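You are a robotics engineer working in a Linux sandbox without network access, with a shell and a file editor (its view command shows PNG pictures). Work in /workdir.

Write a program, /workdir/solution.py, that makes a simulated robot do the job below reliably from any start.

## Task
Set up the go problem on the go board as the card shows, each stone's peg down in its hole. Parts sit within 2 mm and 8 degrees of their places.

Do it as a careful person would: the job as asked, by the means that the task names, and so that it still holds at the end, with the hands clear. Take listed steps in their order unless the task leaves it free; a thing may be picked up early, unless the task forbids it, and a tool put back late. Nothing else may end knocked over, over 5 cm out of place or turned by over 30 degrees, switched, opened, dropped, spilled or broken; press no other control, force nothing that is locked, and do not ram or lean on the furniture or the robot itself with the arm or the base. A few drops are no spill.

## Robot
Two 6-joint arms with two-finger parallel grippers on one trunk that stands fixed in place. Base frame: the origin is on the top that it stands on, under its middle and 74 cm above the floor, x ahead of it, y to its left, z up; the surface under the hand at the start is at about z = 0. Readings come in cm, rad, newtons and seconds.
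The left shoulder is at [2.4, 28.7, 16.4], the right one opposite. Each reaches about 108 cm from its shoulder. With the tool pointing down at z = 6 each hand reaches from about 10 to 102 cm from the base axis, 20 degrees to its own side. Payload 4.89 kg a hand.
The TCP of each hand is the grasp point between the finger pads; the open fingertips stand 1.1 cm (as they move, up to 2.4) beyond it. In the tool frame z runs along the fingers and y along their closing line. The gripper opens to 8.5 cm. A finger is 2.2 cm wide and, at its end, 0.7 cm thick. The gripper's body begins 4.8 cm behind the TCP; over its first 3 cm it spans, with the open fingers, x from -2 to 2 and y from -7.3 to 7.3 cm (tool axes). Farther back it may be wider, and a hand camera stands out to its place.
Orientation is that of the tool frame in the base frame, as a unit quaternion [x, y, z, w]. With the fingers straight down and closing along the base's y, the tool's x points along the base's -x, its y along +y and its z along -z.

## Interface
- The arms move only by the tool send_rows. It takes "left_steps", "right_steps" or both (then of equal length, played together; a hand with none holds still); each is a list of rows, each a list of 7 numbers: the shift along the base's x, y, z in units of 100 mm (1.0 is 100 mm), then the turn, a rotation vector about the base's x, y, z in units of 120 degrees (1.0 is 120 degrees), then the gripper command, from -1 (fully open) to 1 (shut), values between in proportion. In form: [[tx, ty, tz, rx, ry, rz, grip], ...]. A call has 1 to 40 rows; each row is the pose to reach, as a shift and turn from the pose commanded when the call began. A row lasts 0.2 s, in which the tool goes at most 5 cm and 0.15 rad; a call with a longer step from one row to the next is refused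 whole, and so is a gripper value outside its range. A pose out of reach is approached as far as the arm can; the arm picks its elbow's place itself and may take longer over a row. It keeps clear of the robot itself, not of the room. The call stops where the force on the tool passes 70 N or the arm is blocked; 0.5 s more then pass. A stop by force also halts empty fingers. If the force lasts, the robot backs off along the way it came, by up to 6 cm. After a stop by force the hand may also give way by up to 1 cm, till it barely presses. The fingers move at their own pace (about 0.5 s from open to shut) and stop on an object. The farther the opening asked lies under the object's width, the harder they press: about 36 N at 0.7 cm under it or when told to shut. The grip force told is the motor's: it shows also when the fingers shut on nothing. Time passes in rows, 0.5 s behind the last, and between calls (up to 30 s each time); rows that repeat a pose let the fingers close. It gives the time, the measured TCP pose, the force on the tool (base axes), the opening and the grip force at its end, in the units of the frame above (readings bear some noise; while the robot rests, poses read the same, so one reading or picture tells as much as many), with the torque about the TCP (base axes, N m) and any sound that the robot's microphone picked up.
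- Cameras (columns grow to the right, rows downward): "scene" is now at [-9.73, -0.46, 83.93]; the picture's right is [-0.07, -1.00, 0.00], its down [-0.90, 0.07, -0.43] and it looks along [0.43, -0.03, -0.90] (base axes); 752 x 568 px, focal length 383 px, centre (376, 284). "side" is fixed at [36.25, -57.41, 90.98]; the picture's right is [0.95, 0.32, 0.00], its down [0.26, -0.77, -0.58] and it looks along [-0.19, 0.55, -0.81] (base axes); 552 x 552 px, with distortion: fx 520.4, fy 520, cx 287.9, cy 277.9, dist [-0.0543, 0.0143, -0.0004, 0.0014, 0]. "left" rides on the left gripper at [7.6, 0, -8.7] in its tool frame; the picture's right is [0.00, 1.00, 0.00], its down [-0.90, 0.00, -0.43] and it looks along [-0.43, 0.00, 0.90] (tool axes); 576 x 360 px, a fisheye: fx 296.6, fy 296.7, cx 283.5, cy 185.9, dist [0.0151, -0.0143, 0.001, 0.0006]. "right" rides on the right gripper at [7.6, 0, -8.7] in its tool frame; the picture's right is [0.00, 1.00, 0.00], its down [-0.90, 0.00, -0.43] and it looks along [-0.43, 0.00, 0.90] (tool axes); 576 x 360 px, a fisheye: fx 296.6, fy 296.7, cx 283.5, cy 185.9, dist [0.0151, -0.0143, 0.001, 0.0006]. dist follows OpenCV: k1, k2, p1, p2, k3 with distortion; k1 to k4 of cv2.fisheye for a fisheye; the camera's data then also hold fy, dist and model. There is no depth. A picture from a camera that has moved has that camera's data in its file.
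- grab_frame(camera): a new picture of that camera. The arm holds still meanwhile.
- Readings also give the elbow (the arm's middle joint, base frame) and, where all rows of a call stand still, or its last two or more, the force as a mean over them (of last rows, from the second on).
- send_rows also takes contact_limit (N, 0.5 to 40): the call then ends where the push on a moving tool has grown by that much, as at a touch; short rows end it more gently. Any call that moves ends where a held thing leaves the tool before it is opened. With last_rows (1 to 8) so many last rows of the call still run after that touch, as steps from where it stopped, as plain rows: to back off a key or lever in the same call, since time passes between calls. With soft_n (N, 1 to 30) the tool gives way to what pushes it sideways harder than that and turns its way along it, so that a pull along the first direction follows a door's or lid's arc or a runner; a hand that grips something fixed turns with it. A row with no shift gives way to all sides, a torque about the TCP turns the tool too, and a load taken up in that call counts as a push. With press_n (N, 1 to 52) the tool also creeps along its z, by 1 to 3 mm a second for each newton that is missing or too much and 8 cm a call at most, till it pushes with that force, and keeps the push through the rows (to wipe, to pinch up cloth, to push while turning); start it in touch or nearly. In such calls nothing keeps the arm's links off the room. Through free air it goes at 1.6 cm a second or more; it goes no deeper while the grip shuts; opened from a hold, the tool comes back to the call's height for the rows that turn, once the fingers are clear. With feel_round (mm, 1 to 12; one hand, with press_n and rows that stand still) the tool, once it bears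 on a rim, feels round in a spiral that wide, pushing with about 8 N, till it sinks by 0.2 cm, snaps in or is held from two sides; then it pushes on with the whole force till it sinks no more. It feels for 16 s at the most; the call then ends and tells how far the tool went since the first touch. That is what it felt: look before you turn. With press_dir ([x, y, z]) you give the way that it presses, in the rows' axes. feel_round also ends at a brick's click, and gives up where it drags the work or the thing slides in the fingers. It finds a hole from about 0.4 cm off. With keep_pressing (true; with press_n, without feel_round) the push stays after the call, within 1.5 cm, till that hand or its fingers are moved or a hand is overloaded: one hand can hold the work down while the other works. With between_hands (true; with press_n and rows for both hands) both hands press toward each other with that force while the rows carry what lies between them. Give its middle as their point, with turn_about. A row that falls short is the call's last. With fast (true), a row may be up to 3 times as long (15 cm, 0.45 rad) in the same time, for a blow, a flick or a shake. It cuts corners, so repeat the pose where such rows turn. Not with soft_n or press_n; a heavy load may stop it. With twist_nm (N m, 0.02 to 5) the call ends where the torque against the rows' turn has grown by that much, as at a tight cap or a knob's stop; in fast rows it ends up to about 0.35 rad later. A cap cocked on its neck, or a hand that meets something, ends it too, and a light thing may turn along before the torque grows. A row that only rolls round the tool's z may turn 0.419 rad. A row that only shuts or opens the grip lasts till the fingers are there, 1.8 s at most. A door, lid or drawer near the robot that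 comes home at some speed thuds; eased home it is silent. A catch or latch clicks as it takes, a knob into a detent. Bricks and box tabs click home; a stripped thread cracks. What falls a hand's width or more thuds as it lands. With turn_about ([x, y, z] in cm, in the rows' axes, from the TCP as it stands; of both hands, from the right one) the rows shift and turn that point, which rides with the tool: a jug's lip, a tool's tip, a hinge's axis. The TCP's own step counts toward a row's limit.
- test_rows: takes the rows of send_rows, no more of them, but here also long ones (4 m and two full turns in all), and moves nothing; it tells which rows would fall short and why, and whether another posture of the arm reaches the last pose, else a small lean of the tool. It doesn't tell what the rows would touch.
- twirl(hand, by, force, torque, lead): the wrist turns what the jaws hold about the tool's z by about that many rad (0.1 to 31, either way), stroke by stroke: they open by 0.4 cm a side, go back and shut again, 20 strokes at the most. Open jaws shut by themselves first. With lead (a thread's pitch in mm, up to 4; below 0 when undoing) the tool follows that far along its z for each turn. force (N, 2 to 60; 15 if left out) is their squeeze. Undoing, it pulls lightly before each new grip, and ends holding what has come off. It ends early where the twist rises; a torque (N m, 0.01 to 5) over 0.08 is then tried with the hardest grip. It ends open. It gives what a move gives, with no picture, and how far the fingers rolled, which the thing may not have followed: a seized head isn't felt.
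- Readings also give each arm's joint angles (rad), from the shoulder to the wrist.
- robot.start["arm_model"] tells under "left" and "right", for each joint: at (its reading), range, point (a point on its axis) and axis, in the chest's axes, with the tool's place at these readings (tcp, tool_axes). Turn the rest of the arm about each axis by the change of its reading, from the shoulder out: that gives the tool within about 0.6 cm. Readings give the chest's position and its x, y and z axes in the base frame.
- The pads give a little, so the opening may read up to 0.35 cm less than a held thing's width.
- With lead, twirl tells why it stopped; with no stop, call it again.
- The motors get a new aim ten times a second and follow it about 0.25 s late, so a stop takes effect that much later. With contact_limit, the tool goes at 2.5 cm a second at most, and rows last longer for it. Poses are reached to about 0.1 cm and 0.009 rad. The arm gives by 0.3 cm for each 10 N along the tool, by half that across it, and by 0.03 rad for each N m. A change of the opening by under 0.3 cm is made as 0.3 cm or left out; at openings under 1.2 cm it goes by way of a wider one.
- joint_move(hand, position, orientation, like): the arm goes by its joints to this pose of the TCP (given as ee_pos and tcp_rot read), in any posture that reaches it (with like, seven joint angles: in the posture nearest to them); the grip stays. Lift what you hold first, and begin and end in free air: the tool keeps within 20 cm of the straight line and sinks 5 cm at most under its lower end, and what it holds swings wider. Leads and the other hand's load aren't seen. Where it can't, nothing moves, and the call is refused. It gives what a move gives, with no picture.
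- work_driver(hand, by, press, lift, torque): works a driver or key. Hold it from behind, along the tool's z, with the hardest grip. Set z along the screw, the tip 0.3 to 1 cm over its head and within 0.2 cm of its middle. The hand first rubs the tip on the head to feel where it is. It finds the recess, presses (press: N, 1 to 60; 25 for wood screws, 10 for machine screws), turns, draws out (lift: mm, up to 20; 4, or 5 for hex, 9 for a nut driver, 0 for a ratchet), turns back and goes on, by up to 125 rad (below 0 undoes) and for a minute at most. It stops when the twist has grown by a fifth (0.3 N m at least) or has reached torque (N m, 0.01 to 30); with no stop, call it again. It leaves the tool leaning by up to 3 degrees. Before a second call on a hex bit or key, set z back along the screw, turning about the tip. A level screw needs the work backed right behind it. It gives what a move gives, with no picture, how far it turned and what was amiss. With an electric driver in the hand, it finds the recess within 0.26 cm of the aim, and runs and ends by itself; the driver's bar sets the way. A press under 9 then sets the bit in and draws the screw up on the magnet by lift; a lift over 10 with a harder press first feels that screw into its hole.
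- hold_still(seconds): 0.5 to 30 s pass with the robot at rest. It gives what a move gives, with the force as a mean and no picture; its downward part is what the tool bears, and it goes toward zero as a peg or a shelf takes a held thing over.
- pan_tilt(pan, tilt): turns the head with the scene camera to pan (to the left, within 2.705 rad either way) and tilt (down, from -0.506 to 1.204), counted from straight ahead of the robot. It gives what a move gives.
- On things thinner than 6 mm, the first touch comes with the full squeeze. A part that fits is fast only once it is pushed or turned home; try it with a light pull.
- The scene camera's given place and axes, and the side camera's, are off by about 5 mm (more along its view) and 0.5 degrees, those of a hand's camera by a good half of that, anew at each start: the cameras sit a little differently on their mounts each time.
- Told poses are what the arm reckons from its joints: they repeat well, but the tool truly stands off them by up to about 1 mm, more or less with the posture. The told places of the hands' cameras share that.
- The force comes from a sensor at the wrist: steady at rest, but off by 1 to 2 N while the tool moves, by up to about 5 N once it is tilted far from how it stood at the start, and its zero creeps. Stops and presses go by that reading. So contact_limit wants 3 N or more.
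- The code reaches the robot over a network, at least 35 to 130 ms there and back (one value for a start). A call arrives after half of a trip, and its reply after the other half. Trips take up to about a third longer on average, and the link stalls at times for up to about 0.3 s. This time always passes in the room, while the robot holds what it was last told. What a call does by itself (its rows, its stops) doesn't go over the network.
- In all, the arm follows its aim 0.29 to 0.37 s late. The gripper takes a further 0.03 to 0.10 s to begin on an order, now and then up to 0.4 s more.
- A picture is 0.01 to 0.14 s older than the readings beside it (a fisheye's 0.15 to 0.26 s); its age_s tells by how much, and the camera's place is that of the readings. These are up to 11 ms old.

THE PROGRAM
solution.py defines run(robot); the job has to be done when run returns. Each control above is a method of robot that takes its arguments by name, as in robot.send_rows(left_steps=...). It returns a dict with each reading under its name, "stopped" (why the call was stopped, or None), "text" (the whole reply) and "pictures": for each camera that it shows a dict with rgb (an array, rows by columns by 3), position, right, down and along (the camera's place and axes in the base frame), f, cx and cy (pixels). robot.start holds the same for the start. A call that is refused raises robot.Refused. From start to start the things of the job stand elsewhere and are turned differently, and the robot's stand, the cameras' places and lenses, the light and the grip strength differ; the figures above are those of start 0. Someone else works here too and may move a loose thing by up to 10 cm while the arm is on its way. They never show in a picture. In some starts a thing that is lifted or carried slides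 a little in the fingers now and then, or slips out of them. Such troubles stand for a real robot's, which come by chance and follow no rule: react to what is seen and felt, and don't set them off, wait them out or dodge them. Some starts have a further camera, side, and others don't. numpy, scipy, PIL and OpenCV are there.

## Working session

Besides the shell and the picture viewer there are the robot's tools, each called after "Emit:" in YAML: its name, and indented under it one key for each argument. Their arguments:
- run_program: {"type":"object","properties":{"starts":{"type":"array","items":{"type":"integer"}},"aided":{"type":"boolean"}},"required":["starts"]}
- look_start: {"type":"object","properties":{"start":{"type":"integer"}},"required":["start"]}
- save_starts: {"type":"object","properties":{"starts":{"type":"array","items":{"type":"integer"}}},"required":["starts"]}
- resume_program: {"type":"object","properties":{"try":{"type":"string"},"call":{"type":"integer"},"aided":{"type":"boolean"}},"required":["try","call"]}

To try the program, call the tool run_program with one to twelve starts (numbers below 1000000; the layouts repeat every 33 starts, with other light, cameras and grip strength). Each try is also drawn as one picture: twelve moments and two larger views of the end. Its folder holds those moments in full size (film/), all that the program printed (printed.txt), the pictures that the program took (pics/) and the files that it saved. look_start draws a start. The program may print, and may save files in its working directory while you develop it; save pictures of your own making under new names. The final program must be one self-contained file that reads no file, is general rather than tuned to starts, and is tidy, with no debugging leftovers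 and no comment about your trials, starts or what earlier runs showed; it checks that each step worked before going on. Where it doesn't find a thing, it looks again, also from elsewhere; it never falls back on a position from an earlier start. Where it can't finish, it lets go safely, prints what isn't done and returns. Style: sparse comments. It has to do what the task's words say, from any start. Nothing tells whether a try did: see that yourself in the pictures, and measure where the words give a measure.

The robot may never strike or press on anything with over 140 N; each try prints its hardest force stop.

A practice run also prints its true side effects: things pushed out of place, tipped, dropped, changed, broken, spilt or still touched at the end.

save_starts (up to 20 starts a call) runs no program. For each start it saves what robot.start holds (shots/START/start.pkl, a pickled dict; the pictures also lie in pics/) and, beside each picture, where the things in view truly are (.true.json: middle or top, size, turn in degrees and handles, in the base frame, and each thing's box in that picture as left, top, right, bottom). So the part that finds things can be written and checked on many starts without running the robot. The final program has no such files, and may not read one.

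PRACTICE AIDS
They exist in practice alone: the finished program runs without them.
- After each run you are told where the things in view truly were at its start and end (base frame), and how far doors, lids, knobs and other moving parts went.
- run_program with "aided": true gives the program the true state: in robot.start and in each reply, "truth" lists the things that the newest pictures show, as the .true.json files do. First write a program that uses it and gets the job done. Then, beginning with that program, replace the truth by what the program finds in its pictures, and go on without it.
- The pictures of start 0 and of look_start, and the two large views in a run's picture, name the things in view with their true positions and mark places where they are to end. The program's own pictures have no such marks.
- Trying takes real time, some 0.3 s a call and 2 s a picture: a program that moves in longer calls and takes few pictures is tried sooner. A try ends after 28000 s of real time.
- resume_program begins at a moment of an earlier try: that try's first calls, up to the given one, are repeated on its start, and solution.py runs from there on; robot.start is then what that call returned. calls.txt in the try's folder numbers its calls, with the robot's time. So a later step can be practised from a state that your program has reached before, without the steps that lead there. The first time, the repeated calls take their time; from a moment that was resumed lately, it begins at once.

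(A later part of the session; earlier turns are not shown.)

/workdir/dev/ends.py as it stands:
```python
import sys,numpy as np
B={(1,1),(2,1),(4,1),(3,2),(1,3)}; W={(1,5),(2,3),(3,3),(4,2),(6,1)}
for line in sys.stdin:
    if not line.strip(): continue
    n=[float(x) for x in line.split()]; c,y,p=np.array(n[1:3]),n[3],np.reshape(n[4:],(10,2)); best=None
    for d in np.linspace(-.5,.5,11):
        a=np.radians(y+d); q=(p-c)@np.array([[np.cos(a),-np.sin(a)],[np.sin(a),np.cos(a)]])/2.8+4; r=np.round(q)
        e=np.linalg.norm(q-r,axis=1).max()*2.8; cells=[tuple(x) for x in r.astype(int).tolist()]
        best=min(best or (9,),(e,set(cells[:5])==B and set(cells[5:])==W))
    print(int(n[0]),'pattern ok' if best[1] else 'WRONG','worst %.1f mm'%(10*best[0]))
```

View /workdir/runs/029_start8395/film.png

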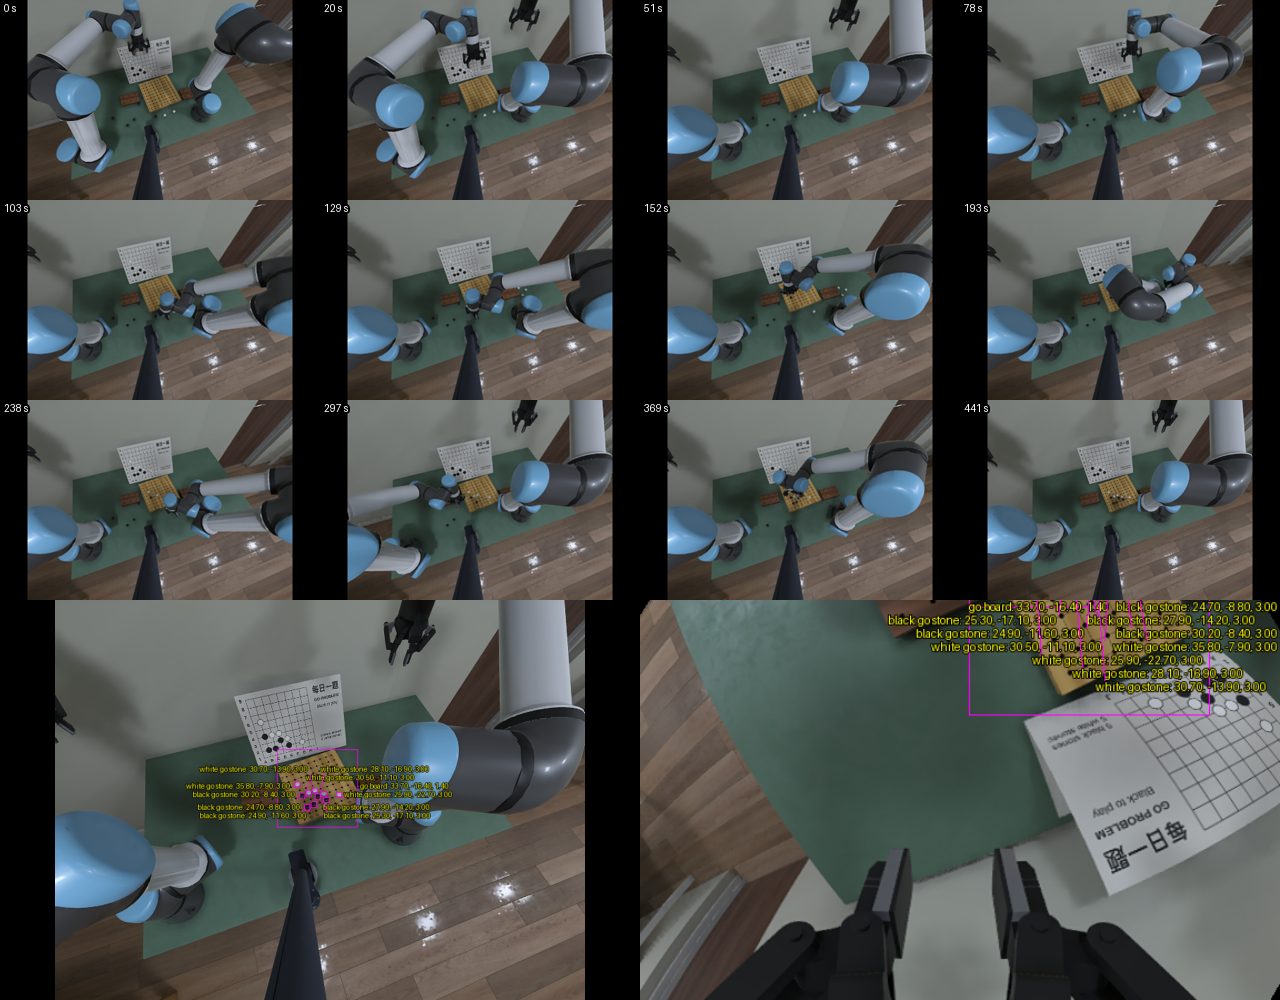

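Emit:
run_program:
  starts: [9921,9955,9989,10025,10059,10093,10127,10161,10195,10222,10244,10266]

```text
start 9921: the program ran to its end; ended at 563 s after 423 calls; force stops 0; side effects: none; picture: runs/030_start9921/film.png
truly, at the start (base frame, cm): go board middle [34.4, 5.8, 1.4], turned -88.0 degrees; black go stone middle [14.8, 26.2, 1.1], turned 121.0 degrees; black go stone middle [34.2, 39.1, 1.1], turned -79.0 degrees; black go stone middle [29.4, 42.5, 1.1], turned 38.0 degrees; black go stone middle [36.5, 25.8, 1.1], turned -107.0 degrees; black go stone middle [15.1, 14.7, 1.1], turned -56.0 degrees; white go stone middle [18.6, -32.5, 1.1], turned -119.0 degrees; white go stone middle [14.5, -3.2, 1.1], turned 134.0 degrees; white go stone middle [35.6, -30.1, 0.8], turned 37.0 degrees; white go stone middle [14.5, -27.6, 1.1], turned 171.0 degrees; white go stone middle [16.7, -11.3, 1.1], turned -140.0 degrees; go problem card middle [60.4, 5.0, 13.3], turned -90.0 degrees; stone rack middle [31.8, -22.2, 1.2], turned -108.0 degrees; stone rack middle [24.7, 31.1, 1.2], turned -99.0 degrees
truly, at the end (base frame, cm): go board middle [34.4, 5.8, 1.4], turned -88.0 degrees; black go stone middle [26.0, 5.5, 3.0], turned 173.0 degrees; black go stone middle [28.7, 8.4, 3.0], turned -141.0 degrees; black go stone middle [25.7, 13.9, 3.0], turned -21.0 degrees; black go stone middle [25.8, 11.1, 3.0], turned 177.0 degrees; black go stone middle [31.4, 14.1, 3.0], turned 6.0 degrees; white go stone middle [28.8, 5.6, 3.0], turned 91.0 degrees; white go stone middle [31.5, 11.3, 3.0], turned 119.0 degrees; white go stone middle [36.9, 14.3, 3.0], turned 64.0 degrees; white go stone middle [31.5, 8.5, 3.0], turned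 -173.0 degrees; white go stone middle [26.3, -0.1, 3.0], turned -139.0 degrees
Trying again: the stone slipped out.
All 10 stones are in their holes.

start 9955: the program ran to its end; ended at 461 s after 357 calls; force stops 0; side effects: none; picture: runs/030_start9955/film.png
truly, at the start (base frame, cm): go board middle [34.9, -5.7, 1.4], turned -90.0 degrees; black go stone middle [13.3, 3.6, 1.1], turned 58.0 degrees; black go stone middle [30.0, 31.4, 1.1], turned 153.0 degrees; black go stone middle [40.0, 12.3, 1.1], turned -145.0 degrees; black go stone middle [33.0, 25.1, 1.1], turned -180.0 degrees; black go stone middle [7.1, 15.8, 1.0], turned 100.0 degrees; white go stone middle [20.0, -23.4, 1.1], turned 74.0 degrees; white go stone middle [16.2, -16.4, 1.1], turned -23.0 degrees; white go stone middle [28.8, -44.0, 1.1], turned -125.0 degrees; white go stone middle [36.7, -30.9, 1.1], turned -155.0 degrees; white go stone middle [16.5, -33.6, 1.1], turned 5.0 degrees; go problem card middle [60.6, 1.5, 13.3], turned -90.0 degrees; stone rack middle [27.2, -30.3, 1.2], turned -80.0 degrees
truly, at the end (base frame, cm): go board middle [34.9, -5.7, 1.4], turned -90.0 degrees; black go stone middle [32.0, 2.7, 3.0], turned 155.0 degrees; black go stone middle [26.4, 2.6, 3.0], turned 101.0 degrees; black go stone middle [26.5, -0.2, 3.0], turned 170.0 degrees; black go stone middle [29.3, -3.0, 3.0], turned 122.0 degrees; black go stone middle [26.5, -5.8, 3.0], turned 130.0 degrees; white go stone middle [26.5, -11.4, 3.0], turned -17.0 degrees; white go stone middle [32.1, -2.9, 3.0], turned -69.0 degrees; white go stone middle [37.7, 2.7, 3.0], turned -154.0 degrees; white go stone middle [32.1, -0.2, 3.0], turned -150.0 degrees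; white go stone middle [29.3, -5.7, 3.0], turned 29.0 degrees
Trying again: the stone is no longer there.
All 10 stones are in their holes.

start 9989: the program ran to its end; ended at 487 s after 364 calls; force stops 0; side effects: none; picture: runs/030_start9989/film.png
truly, at the start (base frame, cm): go board middle [28.4, 5.0, 1.4], turned -90.0 degrees; black go stone middle [31.9, 34.9, 1.1], turned -83.0 degrees; black go stone middle [30.2, 24.1, 1.1], turned 47.0 degrees; black go stone middle [24.7, 41.5, 1.1], turned 45.0 degrees; black go stone middle [11.5, 13.4, 1.1], turned -57.0 degrees; black go stone middle [9.3, 20.4, 1.1], turned -177.0 degrees; white go stone middle [18.4, -34.1, 1.1], turned -51.0 degrees; white go stone middle [10.6, -1.9, 1.1], turned 78.0 degrees; white go stone middle [12.9, -20.9, 1.1], turned -176.0 degrees; white go stone middle [28.7, -26.8, 2.6], turned -108.0 degrees; white go stone middle [9.4, -9.8, 1.1], turned -101.0 degrees; go problem card middle [55.3, 5.2, 13.3], turned -91.0 degrees; stone rack middle [20.5, 31.0, 1.2], turned -90.0 degrees; stone rack middle [26.0, -21.9, 1.2], turned -87.0 degrees
truly, at the end (base frame, cm): go board middle [28.4, 5.0, 1.4], turned -90.0 degrees; black go stone middle [20.0, 10.6, 3.0], turned -68.0 degrees; black go stone middle [20.0, 13.4, 3.0], turned 15.0 degrees; black go stone middle [25.6, 13.4, 3.0], turned -102.0 degrees; black go stone middle [22.8, 7.8, 3.0], turned -87.0 degrees; black go stone middle [20.0, 5.0, 3.0], turned 147.0 degrees; white go stone middle [31.2, 13.4, 3.0], turned 179.0 degrees; white go stone middle [25.6, 7.8, 3.0], turned 78.0 degrees; white go stone middle [25.6, 10.6, 3.0], turned 162.0 degrees; white go stone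 middle [20.0, -0.6, 3.0], turned -56.0 degrees; white go stone middle [22.8, 5.0, 3.0], turned -109.0 degrees
All 10 stones are in their holes.

start 10025: the program ran to its end; ended at 438 s after 340 calls; force stops 0; side effects: none; picture: runs/030_start10025/film.png
truly, at the start (base frame, cm): go board middle [34.7, -5.8, 1.4], turned -91.0 degrees; black go stone middle [21.8, 33.7, 1.1], turned 174.0 degrees; black go stone middle [38.3, 24.2, 1.1], turned -71.0 degrees; black go stone middle [17.8, 13.4, 1.1], turned -62.0 degrees; black go stone middle [28.3, 31.3, 1.1], turned 57.0 degrees; black go stone middle [34.6, 30.0, 1.1], turned 74.0 degrees; white go stone middle [15.9, -2.6, 1.1], turned -66.0 degrees; white go stone middle [30.6, -26.7, 0.8], turned -82.0 degrees; white go stone middle [34.4, -31.6, 1.1], turned -54.0 degrees; white go stone middle [17.1, -23.0, 1.1], turned -17.0 degrees; white go stone middle [17.8, -32.2, 1.1], turned -45.0 degrees; go problem card middle [60.4, -5.0, 13.3], turned -90.0 degrees
truly, at the end (base frame, cm): go board middle [34.7, -5.8, 1.4], turned -91.0 degrees; black go stone middle [32.1, 2.6, 3.0], turned 136.0 degrees; black go stone middle [26.4, 0.0, 3.0], turned -109.0 degrees; black go stone middle [29.2, -2.9, 3.0], turned -53.0 degrees; black go stone middle [26.3, -5.7, 3.0], turned 152.0 degrees; black go stone middle [26.5, 2.7, 3.0], turned -24.0 degrees; white go stone middle [37.7, 2.5, 3.0], turned -83.0 degrees; white go stone middle [26.3, -11.3, 3.0], turned -25.0 degrees; white go stone middle [32.0, -3.0, 3.0], turned -9.0 degrees; white go stone middle [32.1, -0.1, 3.0], turned -11.0 degrees; white go stone middle [29.2, -5.7, 3.0], turned 50.0 degrees
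All 10 stones are in their holes.

start 10059: the program ran to its end; ended at 565 s after 421 calls; force stops 0; side effects: none; picture: runs/030_start10059/film.png
truly, at the start (base frame, cm): go board middle [26.7, -0.1, 1.4], turned -103.0 degrees; black go stone middle [34.4, 21.9, 1.1], turned 104.0 degrees; black go stone middle [39.4, 19.7, 1.1], turned -44.0 degrees; black go stone middle [14.7, 30.9, 1.1], turned -146.0 degrees; black go stone middle [30.7, 38.7, 1.1], turned 129.0 degrees; black go stone middle [17.8, 38.3, 1.1], turned 55.0 degrees; white go stone middle [25.8, -36.6, 1.1], turned -75.0 degrees; white go stone middle [32.8, -26.8, 1.1], turned -49.0 degrees; white go stone middle [19.3, -35.1, 1.1], turned 34.0 degrees; white go stone middle [37.8, -25.7, 1.1], turned -4.0 degrees; white go stone middle [15.8, -31.1, 1.1], turned 91.0 degrees; go problem card middle [56.5, -10.8, 13.3], turned -85.0 degrees; stone rack middle [25.5, -26.0, 1.2], turned -90.0 degrees
truly, at the end (base frame, cm): go board middle [26.7, -0.1, 1.4], turned -103.0 degrees; black go stone middle [25.9, 8.7, 3.0], turned 43.0 degrees; black go stone middle [19.8, 7.2, 3.0], turned -135.0 degrees; black go stone middle [18.5, 1.8, 3.0], turned -71.0 degrees; black go stone middle [20.4, 10.0, 3.0], turned 64.0 degrees; black go stone middle [21.9, 3.8, 3.0], turned 85.0 degrees; white go stone middle [31.3, 7.4, 3.0], turned 89.0 degrees; white go stone middle [17.2, -3.7, 3.0], turned -103.0 degrees; white go stone middle [24.6, 3.2, 3.0], turned 61.0 degrees; white go stone middle [25.3, 5.9, 3.0], turned 13.0 degrees; white go stone middle [21.2, 1.1, 3.0], turned -69.0 degrees
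Trying again: the stone is no longer there.
Trying again: the stone is no longer there.
Trying again: the stone is no longer there.
All 10 stones are in their holes.

start 10093: the program ran to its end; ended at 588 s after 424 calls; force stops 0; side effects: none; picture: runs/030_start10093/film.png
truly, at the start (base frame, cm): go board middle [33.7, 6.3, 1.4], turned -85.0 degrees; black go stone middle [15.5, 32.9, 0.8], turned -77.0 degrees; black go stone middle [15.6, 16.6, 1.1], turned 158.0 degrees; black go stone middle [37.4, 30.0, 1.1], turned -73.0 degrees; black go stone middle [16.9, 36.0, 1.1], turned 33.0 degrees; black go stone middle [13.7, 20.5, 1.1], turned -13.0 degrees; white go stone middle [20.4, -32.5, 1.1], turned -95.0 degrees; white go stone middle [28.9, -32.6, 1.1], turned -29.0 degrees; white go stone middle [14.6, 3.0, 1.1], turned 136.0 degrees; white go stone middle [36.4, -24.2, 1.1], turned 94.0 degrees; white go stone middle [32.6, -27.3, 1.1], turned 169.0 degrees; go problem card middle [60.4, 5.0, 13.3], turned -90.0 degrees; stone rack middle [29.0, 31.9, 1.2], turned -94.0 degrees
truly, at the end (base frame, cm): go board middle [33.7, 6.3, 1.4], turned -85.0 degrees; black go stone middle [27.9, 8.6, 3.0], turned -126.0 degrees; black go stone middle [24.9, 11.2, 3.0], turned 106.0 degrees; black go stone middle [30.2, 14.5, 3.0], turned -133.0 degrees; black go stone middle [24.7, 14.0, 3.0], turned -20.0 degrees; black go stone middle [25.3, 5.6, 3.0], turned 54.0 degrees; white go stone middle [28.1, 5.9, 3.0], turned -63.0 degrees; white go stone middle [30.7, 8.9, 3.0], turned -47.0 degrees; white go stone middle [25.8, 0.0, 3.0], turned 146.0 degrees; white go stone middle [35.8, 14.9, 3.0], turned -37.0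 degrees; white go stone middle [30.4, 11.7, 3.0], turned -155.0 degrees
Trying again: the stone is no longer there.
All 10 stones are in their holes.

start 10127: the program ran to its end; ended at 562 s after 403 calls; force stops 0; side effects: none; picture: runs/030_start10127/film.png
truly, at the start (base frame, cm): go board middle [26.5, -4.8, 1.4], turned -94.0 degrees; black go stone middle [32.6, 23.6, 1.1], turned 12.0 degrees; black go stone middle [14.6, 23.2, 1.1], turned -124.0 degrees; black go stone middle [29.6, 29.2, 1.1], turned 55.0 degrees; black go stone middle [25.9, 30.4, 1.1], turned -33.0 degrees; black go stone middle [27.0, 34.8, 1.1], turned -28.0 degrees; white go stone middle [26.5, -44.8, 1.1], turned 126.0 degrees; white go stone middle [19.9, -39.8, 1.1], turned 27.0 degrees; white go stone middle [32.8, -31.1, 1.1], turned -26.0 degrees; white go stone middle [17.9, -27.8, 1.1], turned -70.0 degrees; white go stone middle [18.0, -32.7, 1.1], turned -59.0 degrees
truly, at the end (base frame, cm): go board middle [26.5, -4.8, 1.4], turned -94.0 degrees; black go stone middle [18.6, 1.5, 3.0], turned -40.0 degrees; black go stone middle [18.1, -4.2, 3.0], turned -72.0 degrees; black go stone middle [21.2, -1.5, 3.0], turned -5.0 degrees; black go stone middle [24.3, 3.8, 3.0], turned 141.0 degrees; black go stone middle [18.7, 4.3, 3.0], turned -84.0 degrees; white go stone middle [29.9, 3.4, 3.0], turned -144.0 degrees; white go stone middle [17.7, -9.8, 3.0], turned 72.0 degrees; white go stone middle [24.1, 1.0, 3.0], turned 98.0 degrees; white go stone middle [20.9, -4.4, 3.0], turned -13.0 degrees; white go stone middle [23.9, -1.8, 3.0], turned 5.0 degrees
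Trying again: the stone is no longer there.
Trying again: the stone is no longer there.
All 10 stones are in their holes.

start 10161: the program ran to its end; ended at 452 s after 347 calls; force stops 0; side effects: none; picture: runs/030_start10161/film.png
truly, at the start (base frame, cm): go board middle [34.1, -3.9, 1.4], turned -90.0 degrees; black go stone middle [34.2, 24.7, 1.1], turned 25.0 degrees; black go stone middle [21.1, 33.4, 1.1], turned 66.0 degrees; black go stone middle [16.1, -12.5, 1.1], turned -11.0 degrees; black go stone middle [29.6, 31.4, 1.1], turned 96.0 degrees; black go stone middle [22.3, 15.4, 1.1], turned 153.0 degrees; white go stone middle [15.6, -33.6, 0.8], turned -117.0 degrees; white go stone middle [18.0, -25.5, 1.1], turned -5.0 degrees; white go stone middle [24.9, -42.0, 1.1], turned 85.0 degrees; white go stone middle [37.3, -22.0, 1.1], turned 129.0 degrees; white go stone middle [19.7, -43.3, 1.1], turned -12.0 degrees; go problem card middle [60.4, -5.0, 13.3], turned -90.0 degrees
truly, at the end (base frame, cm): go board middle [34.1, -3.9, 1.4], turned -90.0 degrees; black go stone middle [28.5, -1.1, 3.0], turned -96.0 degrees; black go stone middle [25.7, 1.7, 3.0], turned -165.0 degrees; black go stone middle [25.7, 4.5, 3.0], turned -48.0 degrees; black go stone middle [31.4, 4.5, 3.0], turned 51.0 degrees; black go stone middle [25.7, -3.9, 3.0], turned 153.0 degrees; white go stone middle [28.6, -3.9, 3.0], turned -43.0 degrees; white go stone middle [31.4, 1.7, 3.0], turned -142.0 degrees; white go stone middle [25.7, -9.5, 3.0], turned -131.0 degrees; white go stone middle [36.9, 4.5, 3.0], turned 159.0 degrees; white go stone middle [31.3, -1.1, 3.0], turned 64.0 degrees
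Trying again: the stone is no longer there.
All 10 stones are in their holes.

start 10195: the program ran to its end; ended at 690 s after 500 calls; force stops 0; side effects: none; picture: runs/030_start10195/film.png
truly, at the start (base frame, cm): go board middle [34.0, 5.6, 1.4], turned -91.0 degrees; black go stone middle [15.8, 17.1, 1.1], turned 61.0 degrees; black go stone middle [23.9, 41.2, 1.1], turned 5.0 degrees; black go stone middle [27.7, 22.1, 1.0], turned -16.0 degrees; black go stone middle [35.7, 28.4, 1.1], turned 83.0 degrees; black go stone middle [33.9, 39.4, 1.1], turned -168.0 degrees; white go stone middle [17.5, -29.6, 1.1], turned 87.0 degrees; white go stone middle [35.1, -12.5, 1.1], turned -7.0 degrees; white go stone middle [36.9, -17.9, 1.1], turned -63.0 degrees; white go stone middle [23.4, -30.5, 1.1], turned 113.0 degrees; white go stone middle [29.6, -27.7, 1.1], turned 88.0 degrees; go problem card middle [59.6, 11.6, 13.3], turned -90.0 degrees; stone rack middle [25.5, 31.0, 1.2], turned -90.0 degrees
truly, at the end (base frame, cm): go board middle [34.0, 5.6, 1.4], turned -91.0 degrees; black go stone middle [25.6, 5.7, 3.0], turned -169.0 degrees; black go stone middle [28.5, 8.5, 3.0], turned 42.0 degrees; black go stone middle [25.7, 11.3, 3.0], turned 9.0 degrees; black go stone middle [31.3, 14.0, 3.0], turned 54.0 degrees; black go stone middle [25.7, 14.1, 3.0], turned 178.0 degrees; white go stone middle [31.3, 11.3, 3.0], turned 108.0 degrees; white go stone middle [31.2, 8.5, 3.0], turned 14.0 degrees; white go stone middle [36.9, 14.0, 3.0], turned -33.0 degrees; white go stone middle [25.6, 0.1, 3.0], turned -150.0 degrees; white go stone middle [28.4, 5.7, 3.0], turned 86.0 degrees
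Trying again: the stone is no longer there.
Trying again: the stone slipped out.
Trying again: the stone is no longer there.
Trying again: the stone is no longer there.
Trying again: the stone is no longer there.
All 10 stones are in their holes.

start 10222: the program ran to its end; ended at 461 s after 344 calls; force stops 0; side effects: none; picture: runs/030_start10222/film.png
truly, at the start (base frame, cm): go board middle [28.4, 0.0, 1.4], turned -90.0 degrees; black go stone middle [29.5, 17.5, 1.1], turned 127.0 degrees; black go stone middle [27.9, 24.8, 1.1], turned 140.0 degrees; black go stone middle [9.2, 28.8, 1.1], turned -176.0 degrees; black go stone middle [28.6, 34.1, 1.1], turned 111.0 degrees; black go stone middle [23.8, 40.2, 1.1], turned -153.0 degrees; white go stone middle [9.0, 10.3, 1.1], turned -96.0 degrees; white go stone middle [12.0, -17.2, 1.1], turned -150.0 degrees; white go stone middle [27.8, -30.0, 1.1], turned 32.0 degrees; white go stone middle [22.6, -36.5, 1.1], turned 136.0 degrees; white go stone middle [8.6, -0.1, 1.1], turned 40.0 degrees; go problem card middle [54.6, -3.6, 13.3], turned -89.0 degrees
truly, at the end (base frame, cm): go board middle [28.4, 0.0, 1.4], turned -90.0 degrees; black go stone middle [25.6, 8.4, 3.0], turned 102.0 degrees; black go stone middle [20.0, 5.6, 3.0], turned -127.0 degrees; black go stone middle [20.0, 0.0, 3.0], turned -66.0 degrees; black go stone middle [22.8, 2.8, 3.0], turned 49.0 degrees; black go stone middle [20.0, 8.4, 3.0], turned 132.0 degrees; white go stone middle [31.2, 8.4, 3.0], turned -75.0 degrees; white go stone middle [25.6, 2.8, 3.0], turned -76.0 degrees; white go stone middle [20.0, -5.6, 3.0], turned -33.0 degrees; white go stone middle [22.8,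 0.0, 3.0], turned 159.0 degrees; white go stone middle [25.6, 5.6, 3.0], turned -45.0 degrees
Trying again: the stone is no longer there.
All 10 stones are in their holes.

start 10244: the program ran to its end; ended at 725 s after 513 calls; force stops 0; side effects: none; picture: runs/030_start10244/film.png
truly, at the start (base frame, cm): go board middle [33.4, 5.0, 1.4], turned -90.0 degrees; black go stone middle [14.4, 12.4, 1.1], turned -44.0 degrees; black go stone middle [15.8, 2.3, 1.1], turned -50.0 degrees; black go stone middle [13.3, 25.8, 1.1], turned 60.0 degrees; black go stone middle [24.2, 42.0, 1.1], turned -147.0 degrees; black go stone middle [33.1, 23.7, 1.1], turned 104.0 degrees; white go stone middle [38.3, -12.8, 1.1], turned 42.0 degrees; white go stone middle [22.6, -31.9, 1.1], turned -109.0 degrees; white go stone middle [37.4, -33.4, 1.0], turned 84.0 degrees; white go stone middle [26.8, -16.2, 1.0], turned 66.0 degrees; white go stone middle [13.2, -3.5, 1.1], turned -44.0 degrees; go problem card middle [59.4, 6.2, 13.3], turned -89.0 degrees; stone rack middle [31.9, -25.3, 1.2], turned -99.0 degrees; stone rack middle [25.5, 31.0, 1.2], turned -90.0 degrees
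truly, at the end (base frame, cm): go board middle [33.4, 5.0, 1.4], turned -90.0 degrees; black go stone middle [27.8, 7.8, 3.0], turned -32.0 degrees; black go stone middle [25.0, 10.6, 3.0], turned -12.0 degrees; black go stone middle [25.0, 5.0, 3.0], turned -169.0 degrees; black go stone middle [25.0, 13.4, 3.0], turned 78.0 degrees; black go stone middle [30.6, 13.4, 3.0], turned 21.0 degrees; white go stone middle [36.2, 13.4, 3.0], turned 66.0 degrees; white go stone middle [27.8, 5.0, 3.0], turned -56.0 degrees; white go stone middle [25.0, -0.6, 3.0], turned 175.0 degrees; white go stone middle [30.6, 7.8, 3.0], turned -34.0 degrees; white go stone middle [30.6, 10.6, 3.0], turned -51.0 degrees
Trying again: the stone slipped out.
Trying again: the stone is no longer there.
All 10 stones are in their holes.

start 10266: the program ran to its end; ended at 519 s after 366 calls; force stops 0; side effects: none; picture: runs/030_start10266/film.png
truly, at the start (base frame, cm): go board middle [33.4, -5.0, 1.4], turned -90.0 degrees; black go stone middle [33.4, 33.1, 1.1], turned 121.0 degrees; black go stone middle [15.0, 31.7, 1.1], turned 10.0 degrees; black go stone middle [23.4, 33.0, 1.1], turned 149.0 degrees; black go stone middle [13.5, 6.6, 1.1], turned -167.0 degrees; black go stone middle [16.7, 2.2, 1.1], turned 109.0 degrees; white go stone middle [15.3, -21.9, 1.1], turned 28.0 degrees; white go stone middle [17.0, -26.7, 1.1], turned 153.0 degrees; white go stone middle [32.3, -32.2, 1.1], turned 124.0 degrees; white go stone middle [23.0, -21.9, 1.1], turned -169.0 degrees; white go stone middle [25.9, -40.2, 1.1], turned -116.0 degrees; go problem card middle [60.3, -6.2, 13.3], turned -91.0 degrees; stone rack middle [25.5, 21.0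, 1.2], turned -90.0 degrees
truly, at the end (base frame, cm): go board middle [33.4, -5.0, 1.4], turned -90.0 degrees; black go stone middle [25.0, 3.4, 3.0], turned 64.0 degrees; black go stone middle [25.0, -5.0, 3.0], turned 101.0 degrees; black go stone middle [27.8, -2.2, 3.0], turned 160.0 degrees; black go stone middle [30.6, 3.4, 3.0], turned -84.0 degrees; black go stone middle [25.0, 0.6, 3.0], turned 28.0 degrees; white go stone middle [27.8, -5.0, 3.0], turned -13.0 degrees; white go stone middle [25.0, -10.6, 3.0], turned -126.0 degrees; white go stone middle [30.6, 0.6, 3.0], turned -79.0 degrees; white go stone middle [30.6, -2.2, 3.0], turned 11.0 degrees; white go stone middle [36.2, 3.4, 3.0], turned -64.0 degrees
All 10 stones are in their holes.
```

```bash
cd /workdir && python3 dev/ends.py <<'E'
9921 34.4 5.8 -88 26.0 5.5 28.7 8.4 25.7 13.9 25.8 11.1 31.4 14.1 28.8 5.6 31.5 11.3 36.9 14.3 31.5 8.5 26.3 -0.1
9955 34.9 -5.7 -90 32.0 2.7 26.4 2.6 26.5 -0.2 29.3 -3.0 26.5 -5.8 26.5 -11.4 32.1 -2.9 37.7 2.7 32.1 -0.2 29.3 -5.7
9989 28.4 5.0 -90 20.0 10.6 20.0 13.4 25.6 13.4 22.8 7.8 20.0 5.0 31.2 13.4 25.6 7.8 25.6 10.6 20.0 -0.6 22.8 5.0
10025 34.7 -5.8 -91 32.1 2.6 26.4 0.0 29.2 -2.9 26.3 -5.7 26.5 2.7 37.7 2.5 26.3 -11.3 32.0 -3.0 32.1 -0.1 29.2 -5.7
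10059 26.7 -0.1 -103 25.9 8.7 19.8 7.2 18.5 1.8 20.4 10.0 21.9 3.8 31.3 7.4 17.2 -3.7 24.6 3.2 25.3 5.9 21.2 1.1
10093 33.7 6.3 -85 27.9 8.6 24.9 11.2 30.2 14.5 24.7 14.0 25.3 5.6 28.1 5.9 30.7 8.9 25.8 0.0 35.8 14.9 30.4 11.7
10127 26.5 -4.8 -94 18.6 1.5 18.1 -4.2 21.2 -1.5 24.3 3.8 18.7 4.3 29.9 3.4 17.7 -9.8 24.1 1.0 20.9 -4.4 23.9 -1.8
10161 34.1 -3.9 -90 28.5 -1.1 25.7 1.7 25.7 4.5 31.4 4.5 25.7 -3.9 28.6 -3.9 31.4 1.7 25.7 -9.5 36.9 4.5 31.3 -1.1
10195 34.0 5.6 -91 25.6 5.7 28.5 8.5 25.7 11.3 31.3 14.0 25.7 14.1 31.3 11.3 31.2 8.5 36.9 14.0 25.6 0.1 28.4 5.7
10222 28.4 0.0 -90 25.6 8.4 20.0 5.6 20.0 0.0 22.8 2.8 20.0 8.4 31.2 8.4 25.6 2.8 20.0 -5.6 22.8 0.0 25.6 5.6
10244 33.4 5.0 -90 27.8 7.8 25.0 10.6 25.0 5.0 25.0 13.4 30.6 13.4 36.2 13.4 27.8 5.0 25.0 -0.6 30.6 7.8 30.6 10.6
10266 33.4 -5.0 -90 25.0 3.4 25.0 -5.0 27.8 -2.2 30.6 3.4 25.0 0.6 27.8 -5.0 25.0 -10.6 30.6 0.6 30.6 -2.2 36.2 3.4
E
echo; cat runs/02[89]_*/printed.txt runs/030_*/printed.txt | sort | uniq -c
for m in "slipped out" "did not get" "no longer" "has moved"; do echo "$m: $(grep -l "$m" runs/02[89]_*/printed.txt runs/030_*/printed.txt | wc -l) tries"; done
echo; ls -d runs/02[89]_* runs/030_* | sed 's/.*start//' | awk '{print $1%33}' | sort -nu | wc -l
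for d in runs/02[89]_* runs/030_*; do cmp -s solution.py $d/solution.py || echo differs $d; done
echo "--- checks"; md5sum solution.py; awk 'length>120' solution.py; grep -nE "truth|pickle|open\(|imwrite|imread|np\.load|sleep|TODO|debug" solution.py; python3 -m pyflakes solution.py 2>&1 | head; echo "--- comments"; grep -n "#" solution.py; echo '--- prints'; grep -n "print(" solution.py
```

```text
9921 pattern ok worst 1.0 mm
9955 pattern ok worst 0.9 mm
9989 pattern ok worst 0.0 mm
10025 pattern ok worst 1.1 mm
10059 pattern ok worst 1.1 mm
10093 pattern ok worst 0.7 mm
10127 pattern ok worst 1.1 mm
10161 pattern ok worst 1.0 mm
10195 pattern ok worst 0.7 mm
10222 pattern ok worst 0.0 mm
10244 pattern ok worst 0.0 mm
10266 pattern ok worst 0.0 mm

     36 All 10 stones are in their holes.
      2 Trying again: the fingers did not get the stone by its rim.
      1 Trying again: the stone has moved.
     35 Trying again: the stone is no longer there.
      4 Trying again: the stone slipped out.
slipped out: 4 tries
did not get: 2 tries
no longer: 22 tries
has moved: 1 tries

33
--- checks
0b5e627362a5e7fad2790e52495d07a8  solution.py
python3.13: No module named pyflakes
--- comments
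26:# A stone is placed by the middle of its head's rim; heights count from there, away from the peg.
901:            self.aim = self.frame  # counting from where the tool rests cancels the arm's steady error
1591:            # A stone is about as wide every way, so the deepest grip takes it to the open mat however it lies.
--- prints
1494:                print(f'Looking again: {failure}.')
1753:                        print(f'Trying again: {failure}.')
1763:                print(f'Trying again: {failure}.')
1774:            print('Not done: the card was not read.')
1777:            print(f'Not done: {", ".join(names)}.')
1779:            print(f'All {len(self.problem)} stones are in their holes.')
1787:        print(f'Stopping: {failure}.')
```

View /workdir/runs/030_start10195/film.png

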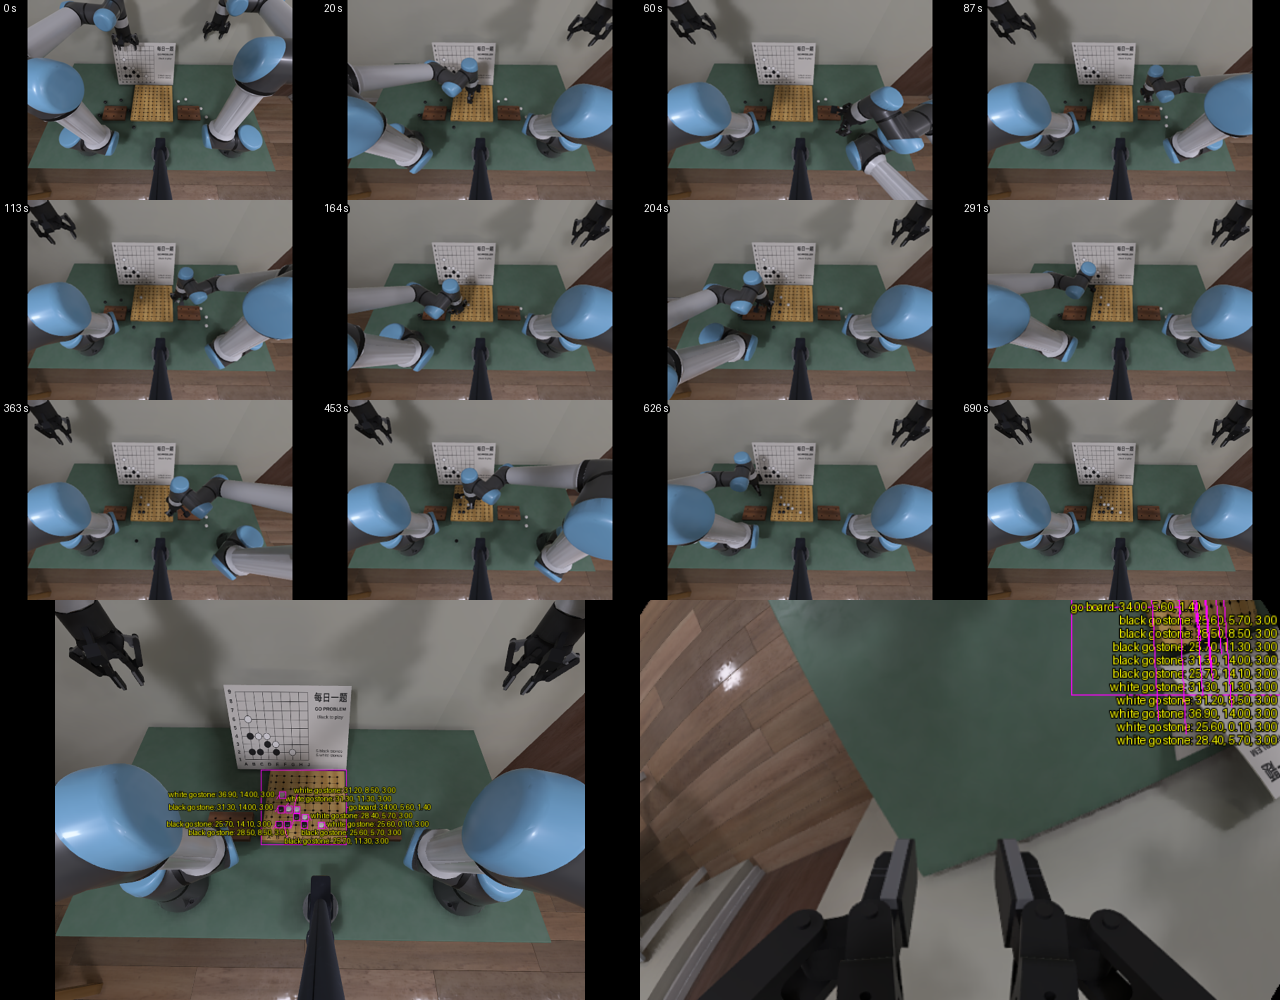

